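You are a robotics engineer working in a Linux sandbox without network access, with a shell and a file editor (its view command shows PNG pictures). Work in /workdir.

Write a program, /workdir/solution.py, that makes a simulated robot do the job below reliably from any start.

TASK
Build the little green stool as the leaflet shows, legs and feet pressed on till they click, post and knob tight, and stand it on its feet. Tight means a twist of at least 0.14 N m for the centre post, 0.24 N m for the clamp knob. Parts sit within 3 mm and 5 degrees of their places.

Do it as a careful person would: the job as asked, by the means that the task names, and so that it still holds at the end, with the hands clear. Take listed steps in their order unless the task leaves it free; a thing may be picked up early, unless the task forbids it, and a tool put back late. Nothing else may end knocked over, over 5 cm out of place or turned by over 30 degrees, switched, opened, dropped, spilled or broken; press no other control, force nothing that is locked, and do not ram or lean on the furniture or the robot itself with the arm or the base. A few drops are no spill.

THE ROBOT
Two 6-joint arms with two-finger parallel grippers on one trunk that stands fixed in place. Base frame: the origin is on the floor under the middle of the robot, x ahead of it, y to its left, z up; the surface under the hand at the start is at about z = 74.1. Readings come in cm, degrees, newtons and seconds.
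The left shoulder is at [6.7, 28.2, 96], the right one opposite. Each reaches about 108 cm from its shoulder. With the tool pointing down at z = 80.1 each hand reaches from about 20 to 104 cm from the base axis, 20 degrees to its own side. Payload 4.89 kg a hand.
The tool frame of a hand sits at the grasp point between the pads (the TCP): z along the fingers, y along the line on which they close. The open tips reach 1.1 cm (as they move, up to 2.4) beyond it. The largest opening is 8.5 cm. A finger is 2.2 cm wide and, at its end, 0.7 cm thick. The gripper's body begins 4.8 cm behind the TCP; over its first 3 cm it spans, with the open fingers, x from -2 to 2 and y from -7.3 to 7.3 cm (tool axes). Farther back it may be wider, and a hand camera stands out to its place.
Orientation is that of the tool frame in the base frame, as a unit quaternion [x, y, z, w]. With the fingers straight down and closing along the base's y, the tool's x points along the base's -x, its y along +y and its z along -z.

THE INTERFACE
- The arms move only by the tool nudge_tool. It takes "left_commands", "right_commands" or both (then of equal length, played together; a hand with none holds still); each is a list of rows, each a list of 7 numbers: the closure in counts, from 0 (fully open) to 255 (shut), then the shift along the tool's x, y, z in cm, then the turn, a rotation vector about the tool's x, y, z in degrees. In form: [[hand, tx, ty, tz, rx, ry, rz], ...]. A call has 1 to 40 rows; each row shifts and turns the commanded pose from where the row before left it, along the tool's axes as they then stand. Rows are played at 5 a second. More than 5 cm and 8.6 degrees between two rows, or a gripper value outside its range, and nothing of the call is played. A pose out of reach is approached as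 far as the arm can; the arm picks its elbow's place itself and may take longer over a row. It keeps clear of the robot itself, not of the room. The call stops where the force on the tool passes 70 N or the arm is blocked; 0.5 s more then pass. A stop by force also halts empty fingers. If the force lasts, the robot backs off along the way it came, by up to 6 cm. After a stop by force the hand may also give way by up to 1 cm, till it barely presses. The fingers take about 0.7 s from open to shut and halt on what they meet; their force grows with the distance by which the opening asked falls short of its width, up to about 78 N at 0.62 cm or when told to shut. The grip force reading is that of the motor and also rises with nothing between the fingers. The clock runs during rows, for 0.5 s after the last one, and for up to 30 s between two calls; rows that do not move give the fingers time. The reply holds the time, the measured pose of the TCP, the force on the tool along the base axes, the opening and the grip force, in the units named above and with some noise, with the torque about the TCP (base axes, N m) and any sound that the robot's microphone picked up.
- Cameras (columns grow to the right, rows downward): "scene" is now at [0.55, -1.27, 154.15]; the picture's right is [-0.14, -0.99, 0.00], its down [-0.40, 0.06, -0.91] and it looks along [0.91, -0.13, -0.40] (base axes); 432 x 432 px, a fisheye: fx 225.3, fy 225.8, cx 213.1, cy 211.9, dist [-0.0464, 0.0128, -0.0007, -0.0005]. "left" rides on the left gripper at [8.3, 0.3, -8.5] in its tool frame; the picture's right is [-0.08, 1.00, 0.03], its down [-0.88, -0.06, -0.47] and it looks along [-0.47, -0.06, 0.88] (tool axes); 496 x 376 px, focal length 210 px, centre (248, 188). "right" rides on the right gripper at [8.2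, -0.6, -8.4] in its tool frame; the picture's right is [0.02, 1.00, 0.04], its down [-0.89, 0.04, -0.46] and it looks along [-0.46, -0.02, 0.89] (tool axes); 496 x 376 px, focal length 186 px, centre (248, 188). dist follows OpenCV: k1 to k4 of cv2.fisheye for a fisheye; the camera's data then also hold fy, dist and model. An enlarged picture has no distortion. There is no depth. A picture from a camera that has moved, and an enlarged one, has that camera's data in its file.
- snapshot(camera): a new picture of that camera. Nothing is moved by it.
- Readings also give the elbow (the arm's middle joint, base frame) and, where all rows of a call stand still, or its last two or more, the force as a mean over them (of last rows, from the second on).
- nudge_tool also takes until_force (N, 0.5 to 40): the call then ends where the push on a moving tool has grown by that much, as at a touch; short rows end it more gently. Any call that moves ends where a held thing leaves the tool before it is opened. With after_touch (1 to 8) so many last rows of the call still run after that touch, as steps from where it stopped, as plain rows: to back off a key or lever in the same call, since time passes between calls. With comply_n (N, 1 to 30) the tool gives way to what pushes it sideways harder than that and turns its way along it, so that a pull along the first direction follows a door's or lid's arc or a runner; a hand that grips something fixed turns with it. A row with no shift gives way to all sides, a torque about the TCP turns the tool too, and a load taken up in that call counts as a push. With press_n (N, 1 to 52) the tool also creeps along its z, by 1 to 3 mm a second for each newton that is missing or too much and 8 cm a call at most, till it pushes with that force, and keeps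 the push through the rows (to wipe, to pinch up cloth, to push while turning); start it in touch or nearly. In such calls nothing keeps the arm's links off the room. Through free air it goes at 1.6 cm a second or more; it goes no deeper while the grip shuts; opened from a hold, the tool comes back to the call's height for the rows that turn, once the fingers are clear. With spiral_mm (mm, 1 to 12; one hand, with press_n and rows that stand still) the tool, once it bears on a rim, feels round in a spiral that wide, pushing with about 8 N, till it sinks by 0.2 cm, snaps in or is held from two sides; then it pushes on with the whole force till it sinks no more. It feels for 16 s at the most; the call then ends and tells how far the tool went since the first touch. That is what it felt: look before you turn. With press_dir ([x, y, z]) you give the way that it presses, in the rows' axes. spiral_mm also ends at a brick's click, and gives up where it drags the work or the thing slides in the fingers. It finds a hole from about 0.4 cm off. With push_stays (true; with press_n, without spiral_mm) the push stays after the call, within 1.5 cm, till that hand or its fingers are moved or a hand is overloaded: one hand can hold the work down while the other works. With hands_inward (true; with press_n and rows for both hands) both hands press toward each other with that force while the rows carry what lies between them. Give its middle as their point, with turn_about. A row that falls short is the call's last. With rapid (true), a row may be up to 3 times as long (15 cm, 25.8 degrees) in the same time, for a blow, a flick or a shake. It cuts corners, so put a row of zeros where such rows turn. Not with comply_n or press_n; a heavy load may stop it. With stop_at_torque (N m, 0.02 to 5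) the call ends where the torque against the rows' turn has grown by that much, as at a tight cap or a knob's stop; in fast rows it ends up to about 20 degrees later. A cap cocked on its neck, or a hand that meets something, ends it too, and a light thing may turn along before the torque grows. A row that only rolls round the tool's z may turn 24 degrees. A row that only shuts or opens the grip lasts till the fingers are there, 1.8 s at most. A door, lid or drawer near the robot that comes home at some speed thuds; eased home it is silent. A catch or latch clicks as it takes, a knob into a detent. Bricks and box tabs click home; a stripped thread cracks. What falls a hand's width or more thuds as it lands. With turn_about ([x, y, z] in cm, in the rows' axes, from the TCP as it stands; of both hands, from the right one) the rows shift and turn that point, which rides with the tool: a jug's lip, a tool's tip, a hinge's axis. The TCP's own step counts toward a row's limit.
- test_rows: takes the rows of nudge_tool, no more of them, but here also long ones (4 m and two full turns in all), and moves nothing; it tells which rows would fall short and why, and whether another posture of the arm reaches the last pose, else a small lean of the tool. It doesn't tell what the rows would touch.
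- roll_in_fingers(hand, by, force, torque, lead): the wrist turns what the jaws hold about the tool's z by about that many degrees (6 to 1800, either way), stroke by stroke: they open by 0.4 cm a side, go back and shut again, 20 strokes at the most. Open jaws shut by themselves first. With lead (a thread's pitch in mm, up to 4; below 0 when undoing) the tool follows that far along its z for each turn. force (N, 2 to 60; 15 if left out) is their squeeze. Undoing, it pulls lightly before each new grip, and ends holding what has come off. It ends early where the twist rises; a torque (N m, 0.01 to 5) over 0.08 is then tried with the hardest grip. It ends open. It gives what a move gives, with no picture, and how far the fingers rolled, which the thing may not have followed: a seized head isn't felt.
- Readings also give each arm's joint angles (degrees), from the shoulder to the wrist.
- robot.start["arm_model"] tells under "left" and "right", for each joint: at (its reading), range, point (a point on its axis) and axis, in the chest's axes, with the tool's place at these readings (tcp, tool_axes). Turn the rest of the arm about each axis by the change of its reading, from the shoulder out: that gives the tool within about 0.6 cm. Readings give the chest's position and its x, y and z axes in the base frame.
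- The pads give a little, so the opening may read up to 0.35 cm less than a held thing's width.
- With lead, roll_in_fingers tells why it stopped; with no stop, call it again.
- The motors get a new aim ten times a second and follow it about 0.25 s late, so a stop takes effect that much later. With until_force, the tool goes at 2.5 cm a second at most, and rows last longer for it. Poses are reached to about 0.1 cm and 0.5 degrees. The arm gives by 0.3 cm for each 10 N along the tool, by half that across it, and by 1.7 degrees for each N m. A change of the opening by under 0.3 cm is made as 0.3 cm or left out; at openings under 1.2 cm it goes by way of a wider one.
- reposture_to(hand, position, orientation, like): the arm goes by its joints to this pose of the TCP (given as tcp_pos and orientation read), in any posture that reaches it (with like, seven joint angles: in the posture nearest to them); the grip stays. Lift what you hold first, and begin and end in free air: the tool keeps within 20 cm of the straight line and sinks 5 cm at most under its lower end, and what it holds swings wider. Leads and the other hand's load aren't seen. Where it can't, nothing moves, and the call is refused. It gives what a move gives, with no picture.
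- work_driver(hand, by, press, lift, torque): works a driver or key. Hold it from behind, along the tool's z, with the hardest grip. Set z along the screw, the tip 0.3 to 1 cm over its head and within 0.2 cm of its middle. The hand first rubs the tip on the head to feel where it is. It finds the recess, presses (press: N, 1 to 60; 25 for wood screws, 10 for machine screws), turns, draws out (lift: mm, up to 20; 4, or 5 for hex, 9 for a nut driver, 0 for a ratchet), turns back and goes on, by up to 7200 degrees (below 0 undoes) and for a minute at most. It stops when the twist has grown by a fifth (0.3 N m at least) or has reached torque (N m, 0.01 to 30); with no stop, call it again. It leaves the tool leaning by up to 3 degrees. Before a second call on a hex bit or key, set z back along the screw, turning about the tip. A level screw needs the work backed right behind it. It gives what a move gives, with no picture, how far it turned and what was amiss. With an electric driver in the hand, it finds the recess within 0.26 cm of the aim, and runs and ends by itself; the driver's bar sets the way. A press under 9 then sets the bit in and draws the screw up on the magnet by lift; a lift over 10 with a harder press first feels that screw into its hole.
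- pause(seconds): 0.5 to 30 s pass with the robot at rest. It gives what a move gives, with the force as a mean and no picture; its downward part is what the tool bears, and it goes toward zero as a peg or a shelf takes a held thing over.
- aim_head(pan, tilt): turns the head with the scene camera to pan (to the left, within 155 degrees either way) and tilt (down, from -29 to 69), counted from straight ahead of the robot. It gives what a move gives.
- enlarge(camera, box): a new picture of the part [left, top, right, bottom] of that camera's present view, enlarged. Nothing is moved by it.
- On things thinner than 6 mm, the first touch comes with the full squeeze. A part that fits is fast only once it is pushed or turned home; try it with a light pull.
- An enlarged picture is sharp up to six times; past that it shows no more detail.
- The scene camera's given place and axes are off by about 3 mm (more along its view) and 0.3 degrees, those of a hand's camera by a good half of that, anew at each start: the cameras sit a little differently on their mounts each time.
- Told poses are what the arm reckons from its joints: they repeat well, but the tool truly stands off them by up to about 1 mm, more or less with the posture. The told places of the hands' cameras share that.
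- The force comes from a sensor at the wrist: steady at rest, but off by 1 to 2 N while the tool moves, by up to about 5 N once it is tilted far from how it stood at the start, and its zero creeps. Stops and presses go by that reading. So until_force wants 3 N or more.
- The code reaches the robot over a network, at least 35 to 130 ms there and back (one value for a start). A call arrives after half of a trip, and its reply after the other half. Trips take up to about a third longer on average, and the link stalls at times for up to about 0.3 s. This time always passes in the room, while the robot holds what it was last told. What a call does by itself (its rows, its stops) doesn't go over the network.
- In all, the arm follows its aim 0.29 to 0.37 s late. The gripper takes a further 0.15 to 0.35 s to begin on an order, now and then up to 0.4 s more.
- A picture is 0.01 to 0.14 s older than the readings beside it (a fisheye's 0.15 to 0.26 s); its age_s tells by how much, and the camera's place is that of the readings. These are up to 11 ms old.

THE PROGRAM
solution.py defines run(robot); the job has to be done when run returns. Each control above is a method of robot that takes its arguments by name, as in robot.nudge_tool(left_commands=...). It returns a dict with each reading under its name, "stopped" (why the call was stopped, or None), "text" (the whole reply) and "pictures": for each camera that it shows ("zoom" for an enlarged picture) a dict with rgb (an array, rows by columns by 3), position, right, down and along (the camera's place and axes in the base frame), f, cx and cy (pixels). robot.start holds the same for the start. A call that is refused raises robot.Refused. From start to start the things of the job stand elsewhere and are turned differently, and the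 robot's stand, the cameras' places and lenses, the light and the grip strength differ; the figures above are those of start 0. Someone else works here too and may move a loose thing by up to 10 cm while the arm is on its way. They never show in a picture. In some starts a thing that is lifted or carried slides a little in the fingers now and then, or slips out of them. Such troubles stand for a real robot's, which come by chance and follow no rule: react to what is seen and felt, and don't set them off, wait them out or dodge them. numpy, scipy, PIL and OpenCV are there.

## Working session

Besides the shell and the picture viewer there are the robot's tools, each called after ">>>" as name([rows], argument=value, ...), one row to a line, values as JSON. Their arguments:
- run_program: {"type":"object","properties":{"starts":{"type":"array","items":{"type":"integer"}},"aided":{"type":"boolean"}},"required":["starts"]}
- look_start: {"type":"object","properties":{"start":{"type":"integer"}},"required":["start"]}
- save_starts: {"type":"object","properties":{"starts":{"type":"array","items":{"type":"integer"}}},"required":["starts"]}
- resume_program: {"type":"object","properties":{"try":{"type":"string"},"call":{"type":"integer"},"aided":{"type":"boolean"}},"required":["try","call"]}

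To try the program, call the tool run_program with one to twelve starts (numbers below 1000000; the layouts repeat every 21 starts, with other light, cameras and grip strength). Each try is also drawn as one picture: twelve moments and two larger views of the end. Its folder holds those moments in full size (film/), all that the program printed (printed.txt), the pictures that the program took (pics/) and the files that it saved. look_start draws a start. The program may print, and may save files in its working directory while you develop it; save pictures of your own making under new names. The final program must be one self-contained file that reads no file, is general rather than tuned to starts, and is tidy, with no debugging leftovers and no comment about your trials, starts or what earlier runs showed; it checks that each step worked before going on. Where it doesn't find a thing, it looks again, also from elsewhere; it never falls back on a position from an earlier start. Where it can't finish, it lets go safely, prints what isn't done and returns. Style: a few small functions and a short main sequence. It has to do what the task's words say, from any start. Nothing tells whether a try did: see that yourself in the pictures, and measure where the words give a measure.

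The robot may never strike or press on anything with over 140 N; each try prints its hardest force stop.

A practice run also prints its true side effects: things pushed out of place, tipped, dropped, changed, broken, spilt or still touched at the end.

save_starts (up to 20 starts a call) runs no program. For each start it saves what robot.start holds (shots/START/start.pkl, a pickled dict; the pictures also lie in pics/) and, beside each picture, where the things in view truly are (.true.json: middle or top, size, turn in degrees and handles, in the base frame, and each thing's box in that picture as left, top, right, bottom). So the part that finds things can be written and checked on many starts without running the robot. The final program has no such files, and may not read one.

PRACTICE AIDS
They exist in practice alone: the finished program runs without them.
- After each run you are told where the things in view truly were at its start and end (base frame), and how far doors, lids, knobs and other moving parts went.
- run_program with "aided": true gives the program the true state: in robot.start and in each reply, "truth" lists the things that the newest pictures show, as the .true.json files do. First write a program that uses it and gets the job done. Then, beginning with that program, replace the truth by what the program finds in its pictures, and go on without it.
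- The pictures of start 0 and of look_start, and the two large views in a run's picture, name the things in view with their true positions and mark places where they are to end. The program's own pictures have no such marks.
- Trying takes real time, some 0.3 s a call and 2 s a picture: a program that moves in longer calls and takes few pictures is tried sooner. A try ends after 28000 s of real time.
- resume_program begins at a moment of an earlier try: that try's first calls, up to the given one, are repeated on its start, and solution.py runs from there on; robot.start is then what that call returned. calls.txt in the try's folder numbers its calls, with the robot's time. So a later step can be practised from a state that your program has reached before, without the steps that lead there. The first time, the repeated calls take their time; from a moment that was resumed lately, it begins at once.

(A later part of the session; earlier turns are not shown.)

View /tmp/m.png

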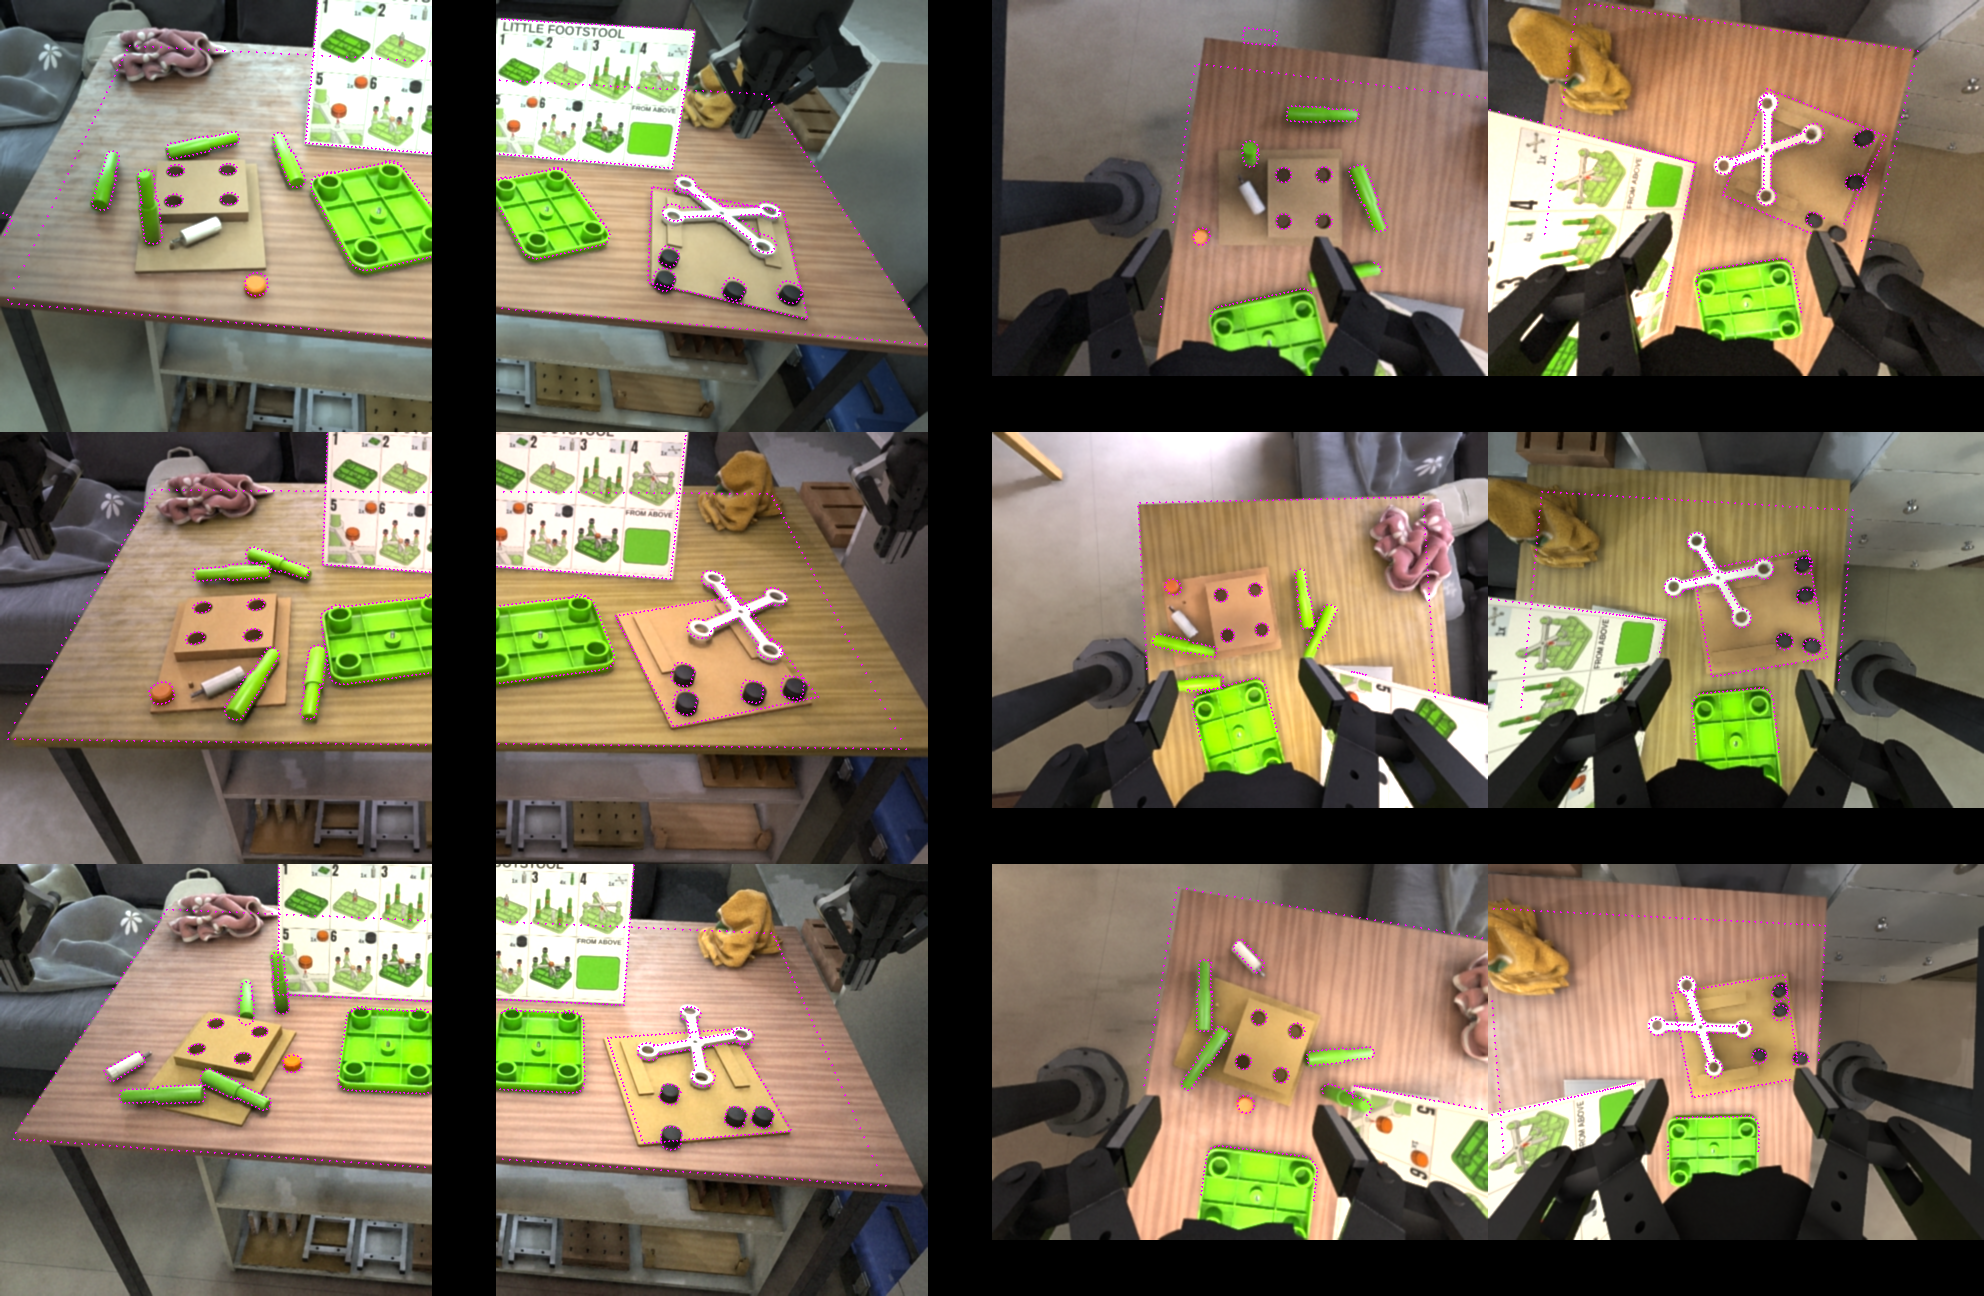

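```bash
cd /workdir && ls && ls src exp runs | head -120 && wc -l src/* && cat src/10_geometry.py src/20_arms.py
```

```text
dev.py
ds.py
exp
mont.py
ortho0.py
pics
runs
shots
show.sh
solution.py
src
start0
summ.py
summ.txt
t1.py
t2.py
t3.py
t4.py
t5.py
t6.py
t7.py
vt.py
exp:
base.py
d1.py
e1.py
e2.py
e3.py
e4.py
e5.py
e6.py
e7.py
h.py

runs:
002_start1
003_start0
005_start1
005_start10
005_start11
005_start12
005_start2
005_start3
005_start4
005_start5
005_start6
005_start7
005_start8
005_start9
007_start0
008_start0
009_start0
010_start0
011_start0
012_start0
013_start0
014_start0
015_start1
016_start21
016_start23
016_start24
016_start25
017_start26
017_start27
017_start28
017_start29
017_start30
017_start31
017_start32
017_start33
017_start34
017_start35
017_start36
017_start37
018_start38
018_start39
018_start40
018_start41
018_start42
018_start43
018_start45
018_start46

src:
10_geometry.py
20_arms.py
30_shapes.py
40_vision.py
50_survey.py
90_debug.py
   66 src/10_geometry.py
  152 src/20_arms.py
   50 src/30_shapes.py
  178 src/40_vision.py
  152 src/50_survey.py
   20 src/90_debug.py
  618 total
"""Builds the little green stool: post, legs, brace, knob, feet; then stands it up.

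Lengths are in cm, angles in degrees, poses are 4 x 4 matrices in the base frame.
Every part's own z points up as it sits on the upside-down seat, from its lower end.
"""
import itertools

import cv2
import numpy as np
from scipy import ndimage
from scipy.spatial.transform import Rotation

X, Y, Z = np.eye(3)
DOWN = np.diag([-1.0, 1.0, -1.0])


class Failed(Exception):
    """A step did not work."""


# ---------------------------------------------------------------- geometry

def unit(v):
    return np.asarray(v, float) / (np.linalg.norm(v, axis=-1, keepdims=True) + 1e-12)


def turn(axis, degrees):
    return Rotation.from_rotvec(unit(axis) * np.radians(degrees)).as_matrix()


def pose(place=(0, 0, 0), axes=np.eye(3)):
    T = np.eye(4)
    T[:3, :3], T[:3, 3] = axes, place
    return T


def frame(z, x):
    """Axes with this z, and with x as near to the given one as can be."""
    z = unit(z)
    y = unit(np.cross(z, x))
    return np.stack([np.cross(y, z), y, z], axis=1)


def moved(T, shift):
    return pose(shift) @ T


def backed(T, distance):
    """The tool's pose, drawn back along its fingers."""
    return T @ pose(-distance * Z)


def placed(T, points):
    return np.asarray(points) @ T[:3, :3].T + T[:3, 3]


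def angle(a, b):
    return np.degrees(np.arccos(np.clip(unit(a) @ unit(b), -1, 1)))


def heading(v):
    return np.degrees(np.arctan2(v[1], v[0]))


inverse = np.linalg.inv


# ---------------------------------------------------------------- the arms

OPEN = 8.5
STIFFNESS = 23.0
ARM_REACH = 80.5
ROLL_LIMIT = 168.0


class Arm:
    """One arm. The right one is reckoned as the mirror image of the left."""

    def __init__(self, rig, name, side):
        self.rig, self.name, self.side = rig, name, side
        self.mirror = np.diag([1.0, side, 1.0, 1.0])
        self.base = np.array([6.0, 42.0 * side, 96.0])
        self.rest = pose([48, 33 * side, 120], DOWN)
        self.width = OPEN

    def reading(self, what):
        return np.array(self.rig.state[f'{self.name}_{what}'])

    @property
    def pose(self):
        return pose(self.reading('tcp_pos'), Rotation.from_quat(self.reading('orientation')).as_matrix())

    def posture(self, T):
        """The swivel and wrist angles for a pose, and the places of the three wrist joints."""
        T = self.mirror @ moved(T, -self.base) @ self.mirror
        last = T[:3, 3] - 24.2 * T[:3, 2]
        swivel = heading(last) + np.degrees(np.arcsin(13.4 / max(np.hypot(*last[:2]), 13.5)))
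        plane = turn(Z, swivel)
        R = plane.T @ T[:3, :3] @ DOWN
        pitch = np.arctan2(R[0, 2], R[2, 2])
        wrist = np.degrees([pitch, -np.arcsin(np.clip(R[1, 2], -1, 1)), np.arctan2(R[1, 0], R[1, 1])])
        middle = last - plane @ [10 * np.cos(pitch), 0, -10 * np.sin(pitch)]
        joints = np.array([middle + 13.4 * plane[:, 1], middle, last])
        return np.array([swivel, *wrist]), joints * [1, self.side, 1] + self.base

    def reaches(self, T, spare=0.0):
        (_, pitch, lean, roll), joints = self.posture(T)
        stretch = np.linalg.norm(joints[0] - self.base)
        return (25 < stretch < ARM_REACH - spare and abs(roll) < ROLL_LIMIT - 2 * spare
                and abs(lean) < 70 and abs(pitch) < 80)

    def oriented(self, angles):
        swivel, pitch, lean, roll = angles
        R = turn(Z, swivel) @ turn(Y, pitch) @ turn(X, lean) @ turn(Z, roll) @ DOWN
        return self.mirror[:3, :3] @ R @ self.mirror[:3, :3]

    def rolled(self, T, roll):
        """The same pose but for the wrist's roll, which is set to this angle."""
        return pose(T[:3, 3], self.oriented([*self.posture(T)[0][:3], roll]))

    def drawn_in(self, T):
        """The pose, moved toward the shoulder until the arm is long enough."""
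        for _ in range(30):
            out = self.posture(T)[1][0] - self.base
            if np.linalg.norm(out) < ARM_REACH:
                break
            T = moved(T, -0.5 * unit(out * [1, 1, 0]))
        return T

    def way(self, goal, height=0.0):
        """Poses that lead to the goal by way of this height, without winding up the wrist."""
        start, end = (self.drawn_in(moved(T, max(height - T[2, 3], 0) * Z)) for T in (self.pose, goal))
        first, last = self.posture(start)[0], self.posture(end)[0]
        shift = end[:3, 3] - start[:3, 3]
        count = int(max(np.linalg.norm(shift) / 4.4, angle(start[:3, 2], end[:3, 2]) / 5.5)) + 1
        roll = last[3] - first[3] + last[0] - first[0]
        early = np.array([0, 0, 0, roll - np.clip(roll, -5 * count, 5 * count)])
        rolls = [pose(start[:3, 3], self.oriented(first + early * f))
                 for f in np.linspace(0, 1, int(abs(early[3]) / 22) + 2)]
        return rolls + [
            self.drawn_in(pose(start[:3, 3] + f * shift, self.oriented((1 - f) * (first + early) + f * last)))
            for f in np.linspace(0, 1, count + 1)[1:]] + [goal]

    def row(self, shift=(0, 0, 0), spin=(0, 0, 0)):
        return [float(v) for v in (np.clip(255 * (1 - self.width / OPEN), 0, 255), *shift, *spin)]

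    def rows(self, poses, step=4.6, start=None):
        rows, A = [], self.pose if start is None else start
        for B in poses:
            shift = B[:3, 3] - A[:3, 3]
            spin = Rotation.from_matrix(A[:3, :3].T @ B[:3, :3]).as_rotvec(degrees=True)
            length, size = np.linalg.norm(shift), np.linalg.norm(spin)
            if length < 1e-4 and np.abs(spin[:2]).max() < 1e-3 and size < 23:
                rows += [self.row(spin=spin * Z)] * int(size > 0.01)
            else:
                count = int(max(length / step, size / 8.2)) + 1
                rows += [self.row(shift / count @ A[:3, :3] @ turn(spin, size * i / count), spin / count)
                         for i in range(count)]
            A = B
        return rows or [self.row()]

    def play(self, rows, **options):
        return self.rig.play({self: rows}, **options)

    def check(self, goal):
        T = self.pose
        if np.linalg.norm(T[:3, 3] - goal[:3, 3]) > 1.2 or np.abs(T[:3, :3] - goal[:3, :3]).max() > 0.08:
            raise Failed(f'the {self.name} hand did not get to its place')

    def move(self, *poses, step=4.6):
        self.play(self.rows(poses, step))
        self.check(poses[-1])

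    def travel(self, goal, height=0.0):
        self.move(*self.way(goal, height))

    def feel(self, goal, force=5.0, step=0.5):
        """Goes toward the goal, and tells whether a touch stopped it."""
        return self.play(self.rows([goal], step), until_force=force)

    def grip(self, width=0.0):
        self.width = width
        self.play([self.row()])
        return self.reading('opening')


class Rig:
    """The robot, with its newest readings and a count of the clicks that it heard."""

    def __init__(self, robot):
        self.robot, self.state, self.clicks = robot, dict(robot.start), 0
        self.left, self.right = self.arms = Arm(self, 'left', 1), Arm(self, 'right', -1)

    def call(self, name, **arguments):
        try:
            reply = getattr(self.robot, name)(**arguments)
        except self.robot.Refused as refusal:
            raise Failed(f'{name} was refused: {refusal}') from refusal
        self.state.update(reply)
        self.clicks += sum(line.startswith('heard') and ('snap' in line or 'click' in line)
                           for line in reply['text'].splitlines())
        return reply

    def play(self, rows, **options):
        """Plays rows for one arm or both, and tells whether something stopped them."""
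        count = max(map(len, rows.values()))
        rows = {f'{arm.name}_commands': own + [arm.row()] * (count - len(own)) for arm, own in rows.items()}
        return any(self.call('nudge_tool', **{key: own[i:i + 40] for key, own in rows.items()}, **options)['stopped']
                   for i in range(0, count, 40))

    def travel(self, goals, height=0.0):
        self.play({arm: arm.rows(arm.way(goal, height)) for arm, goal in goals.items()})
        for arm, goal in goals.items():
            arm.check(goal)

    def other(self, arm):
        return self.right if arm is self.left else self.left
```

```bash
cd /workdir && cat src/30_shapes.py src/40_vision.py
```

```text
# ---------------------------------------------------------------- shapes

def lathe(*profile, at=((0, 0),)):
    """The corners of a convex body: a profile of (radius, height), turned about upright axes."""
    a = np.radians(np.arange(0, 360, 15))
    return np.array([(x + r * c, y + r * s, z) for x, y in at for r, z in profile
                     for c, s in zip(np.cos(a), np.sin(a))])


def box(xs, ys, zs):
    return np.array(list(itertools.product(xs, ys, zs)), float)


CORNERS = np.array([(1, 1), (-1, 1), (-1, -1), (1, -1)])
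SOCKETS = CORNERS * (8.5, 6.0)
# Weights for log red, green and blue; with them a part stands out from wood and card by about 1.
GREEN, ORANGE, WHITE, BLACK, DARK = np.array(
    [(-2, 2, 0), (2.2, -2, -0.2), (-1.6, 0.1, 1.9), (-0.8, -0.7, 0.8), (-0.5, -0.5, -0.3)], 'f4')
TINT = dict(seat=GREEN, post=WHITE, leg=GREEN, brace=WHITE, knob=ORANGE, foot=BLACK, leaflet=WHITE, block=DARK)
SHAPE = dict(
    seat=[lathe((2.38, 1.0), (2.4, 2.2), at=CORNERS * (9.12, 6.62))]
    + [lathe((2.0, 1), (2.0, 3.55), at=[s]) for s in SOCKETS],
    post=[lathe((1.3, 0), (1.3, 7.0))],
    leg=[lathe((1.3, 0), (1.525, 0.25), (1.525, 8.0)), lathe((1.2, 8.0), (1.2, 14.15), (0.95, 14.4))],
    brace=[lathe((2, 0), (2, 1.15), at=[s]) for s in SOCKETS] + [lathe((1.6, 0), (1.6, 1.15))]
    + [lathe((0.8, 0), (0.8, 1.15), at=[s, -s]) for s in SOCKETS[:2]],
    knob=[lathe((1.72, 0), (1.72, 1.55), (1.45, 1.8))],
    foot=[lathe((1.675, 0), (1.675, 2.2))],
    leaflet=[np.array([(0, -21, 0), (0, 21, 0), (15, 21, 25.9), (15, -21, 25.9)])],
    table=[np.array([(0, -58.5, 0), (0, 58.5, 0), (78, 58.5, 0), (78, -58.5, 0)])],
    tray=[np.insert(CORNERS * (13.8, 12.9), 2, 0.6, axis=1)],
    block=[lathe((1.55, 3.1), at=[c]) for c in CORNERS * (4.1, 4.8)])
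LENGTH = dict(seat=3.65, post=7.0, leg=14.4, brace=1.15, knob=1.8, foot=2.2, block=3.1, leaflet=0, table=0, tray=0)


def tip_reach(width):
    return np.interp(width, [0, 3.5, 5.5, 7, OPEN], [2.36, 2.26, 1.96, 1.6, 1.05])


def fingers(width):
    """Convex bodies, in the tool's frame, that cover what a hand's camera sees of its gripper."""
    y, z = width / 2, tip_reach(width)
    tip = box((-1.2, 1.2), (y - 0.05, y + 0.85), (z + 0.05,))
    root = box((-1.4, 1.4), (y - 0.05, y + 1.7), (z - 3.7,))
    joint = box((-1.9, 1.9), (y + 0.1, y + 3.4), (z - 3.7, z - 5.2))
    knuckle = box((-2.1, 2.1), (0.4, 5 + width / 3.5), (-7.2,))
    one = [np.vstack([tip, root]), np.vstack([joint, knuckle])]
    return one + [body * (1, -1, 1) for body in one] + [box((-2, 3.4), (-4, 4), (-7.5, -5.6))]


# ---------------------------------------------------------------- seeing

def nudged(T, change, about=(0, 0, 0)):
    """The pose, shifted and turned by six numbers in its own axes."""
    R = Rotation.from_rotvec(change[3:6], degrees=True).as_matrix()
    return T @ pose(change[:3] + about - R @ about, R)


def camera_pose(picture):
    return pose(picture['position'], np.stack([picture[k] for k in ('right', 'down', 'along')], axis=1))


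class Camera:
    """A camera, and how far it truly sits from its told place."""

    def __init__(self, rig, name, arm=None):
        self.rig, self.name, self.arm, self.error = rig, name, arm, np.zeros(6)
        self.doubt = np.array([0.3, 0.3, 0.5, 0.3, 0.3, 0.3]) * (0.55 if arm else 1)
        self.lens = rig.call('snapshot', camera=name)['pictures'][name]
        self.mount = inverse(self.carrier()) @ camera_pose(self.lens)

    def carrier(self):
        return self.arm.pose if self.arm else np.eye(4)

    def look(self, point=None, radius=None):
        """A new view: all that the camera sees, or enlarged round a point."""
        if point is None:
            picture = self.rig.call('snapshot', camera=self.name)['pictures'][self.name]
        else:
            picture = self.rig.call('enlarge', camera=self.name, box=self.window(point, radius))['pictures']['zoom']
        view = View(picture, self)
        if self.arm:
            view.hide([placed(self.arm.pose, body) for body in fingers(self.arm.reading('opening'))])
        return view

    def window(self, point, radius):
        lens, size = self.lens, np.array(self.lens['rgb'].shape[1::-1])
        ray = placed(inverse(self.carrier() @ self.mount), point)
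        depth = max(ray[2], 1)
        if lens.get('model') == 'fisheye':
            depth = np.linalg.norm(ray) * np.sinc(angle(ray, Z) / 180)
        half = size / 2 * np.clip(2 * radius * lens['f'] / depth / size.min(), 0.2, 1)
        middle = np.clip(lens['f'] * ray[:2] / depth + (lens['cx'], lens['cy']), half, size - half)
        return [int(round(v)) for v in (*(middle - half), *(middle + half))]


class View:
    """A picture, with a mask of what in it is not hidden."""

    def __init__(self, picture, camera):
        self.camera, self.told = camera, camera_pose(picture)
        self.focal, self.centre = picture['f'], np.array([picture['cx'], picture['cy']]) - 0.5
        self.rgb = cv2.GaussianBlur(np.asarray(picture['rgb'], 'f4'), (0, 0), 0.8)
        self.clear = np.ones(self.rgb.shape[:2], 'f4')

    def project(self, points, error=None):
        T = nudged(self.told, self.camera.error if error is None else error)
        rays = (points - T[:3, 3]) @ T[:3, :3]
        return self.centre + self.focal * rays[..., :2] / np.maximum(rays[..., 2:], 0.5)

    def sample(self, image, pixels):
        return cv2.remap(image, pixels.astype('f4'), None, cv2.INTER_LINEAR)

    def cover(self, bodies):
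        mask = np.zeros(self.clear.shape, 'f4')
        for body in bodies:
            cv2.fillConvexPoly(mask, cv2.convexHull(np.int32(8 * self.project(body))), 1, shift=3)
        return mask

    def hide(self, bodies):
        self.clear = self.clear * (1 - cv2.dilate(self.cover(bodies), np.ones((5, 5))))

    def outline(self, bodies):
        """Points on the bodies' common outline that the view shows, and its normals there."""
        points, normals = [], []
        for body in bodies:
            pixels = self.project(body)
            ring = cv2.convexHull(pixels.astype('f4'), returnPoints=False)[:, 0]
            ring = np.append(ring, ring[0])
            sides = np.diff(pixels[ring], axis=0)
            along = np.append(0, np.cumsum(np.linalg.norm(sides, axis=1)))
            at = np.linspace(0, along[-1], int(np.clip(along[-1] / 4, 12, 240)), endpoint=False)
            points.append(np.stack([np.interp(at, along, c) for c in body[ring].T], axis=1))
            normals.append(unit(sides[np.searchsorted(along, at, 'right') - 1])[:, ::-1] * (1, -1))
        points, normals = np.vstack(points), np.vstack(normals)
        near = self.project(points)[:, None] + normals[:, None] * np.array([[3], [-3]])
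        shown = (self.sample(self.cover(bodies), near)[:, 0] < 0.1) & (self.sample(self.clear, near).min(1) > 0.9)
        return points[shown], normals[shown]

    def edges(self, bodies, tint, reach):
        """Seeks the outline within reach: its points and normals, the edges found, and their weights."""
        points, normals = self.outline(bodies)
        if not len(points):
            return points, normals, normals, np.zeros(0)
        pixels, each = self.project(points), np.arange(len(points))
        span = int(np.clip(reach * self.focal / np.linalg.norm(points.mean(0) - self.told[:3, 3]), 3, 60))
        steps = np.arange(-span - 3, span + 4)
        line = pixels[:, None] + normals[:, None] * steps[:, None]
        rgb, clear = self.sample(self.rgb, line), self.sample(self.clear, line) > 0.99
        shade = np.log(rgb + 8) @ tint
        drop = (shade[:, :-6] + shade[:, 1:-5] - shade[:, 5:-1] - shade[:, 6:]) / 2 * clear[:, :-6] * clear[:, 6:]
        lengths = np.linalg.norm(rgb[:, 2:] - rgb[:, :-2], axis=2)[:, 2:-2]
        best = (lengths ** 0.3 * np.clip(drop, 0, 1.5) * np.exp(-0.5 * (steps[3:-3] / span) ** 2)).argmax(1)
        near = rgb[each[:, None], best[:, None] + np.arange(7)]
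        level = (near * (tint / (near[:, -1:] + 8))).sum(2)
        falls = np.maximum(-np.diff(level, axis=1), 1e-6) ** 2
        offset = steps[best + 3] + falls @ np.arange(-2.5, 3) / falls.sum(1)
        return points, normals, pixels + normals * offset[:, None], np.clip(4 * drop[each, best] - 0.8, 0, 1)


class Part:
    """A part of the stool, and where it is."""

    def __init__(self, kind, T, scale):
        self.kind, self.pose, self.scale, self.quality = kind, T, scale, 0.0

    @property
    def axis(self):
        return self.pose[:3, 2]

    @property
    def middle(self):
        return self.point(Z * LENGTH[self.kind] / 2)

    def point(self, local):
        return placed(self.pose, self.scale * np.asarray(local))

    def bodies(self):
        return [self.point(body) for body in SHAPE[self.kind]]

    def at(self, T):
        return Part(self.kind, T, self.scale)

    def reversed(self):
        return self.at(self.pose @ pose(Z * LENGTH[self.kind] * self.scale, turn(X, 180)))

    def changed(self, change):
        about = Z * LENGTH[self.kind] / 2 * self.scale
        return Part(self.kind, nudged(self.pose, change, about), self.scale + change[6])


def fit(part, views, doubt, reach=1.0, calibrate=False):
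    """The part, moved till its outline lies on the views' edges.

    doubt tells how far off its shifts and turns may be, in its own axes. With calibrate,
    the part's size and the cameras' errors are found too.
    """
    cameras = list({view.camera: None for view in views}) if calibrate else []
    doubt = np.concatenate([doubt, [0.03 * calibrate]] + [camera.doubt for camera in cameras])
    state = np.concatenate([np.zeros(7)] + [camera.error / camera.doubt for camera in cameras])
    free = np.eye(len(state))[doubt > 0]

    def misses(state):
        change = state * doubt
        guess, errors = part.changed(change), dict(zip(cameras, change[7:].reshape(-1, 6)))
        return np.concatenate([
            ((view.project(guess.point(local), errors.get(view.camera)) - found) * normals).sum(1) / blur
            for view, local, normals, found, blur in matches])

    for span in np.geomspace(reach, 0.2, 6):
        guess, matches, weights = part.changed(state * doubt), [], []
        for view in views:
            points, normals, found, weight = view.edges(guess.bodies(), TINT[part.kind], span)
            blur = 0.6 + 0.04 * view.focal / np.linalg.norm(guess.middle - view.told[:3, 3])
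            matches.append((view, placed(inverse(guess.pose), points) / guess.scale, normals, found, blur))
            weights.extend(weight)
        for _ in range(2):
            miss = misses(state)
            trust = 0.3 * np.array(weights) / (1 + (miss * 0.15 / span) ** 2) ** 2
            J = np.stack([misses(state + 1e-3 * step) - miss for step in free]) / 1e-3
            state = state - np.linalg.solve(J * trust @ J.T + np.eye(len(J)), J * trust @ miss + free @ state) @ free
        for camera, error in zip(cameras, (state * doubt)[7:].reshape(-1, 6)):
            camera.error = error
    result = part.changed(state * doubt)
    result.quality = np.sum(weights * np.exp(-(misses(state) / 1.5) ** 2)) / max(len(weights), 30)
    return result
```

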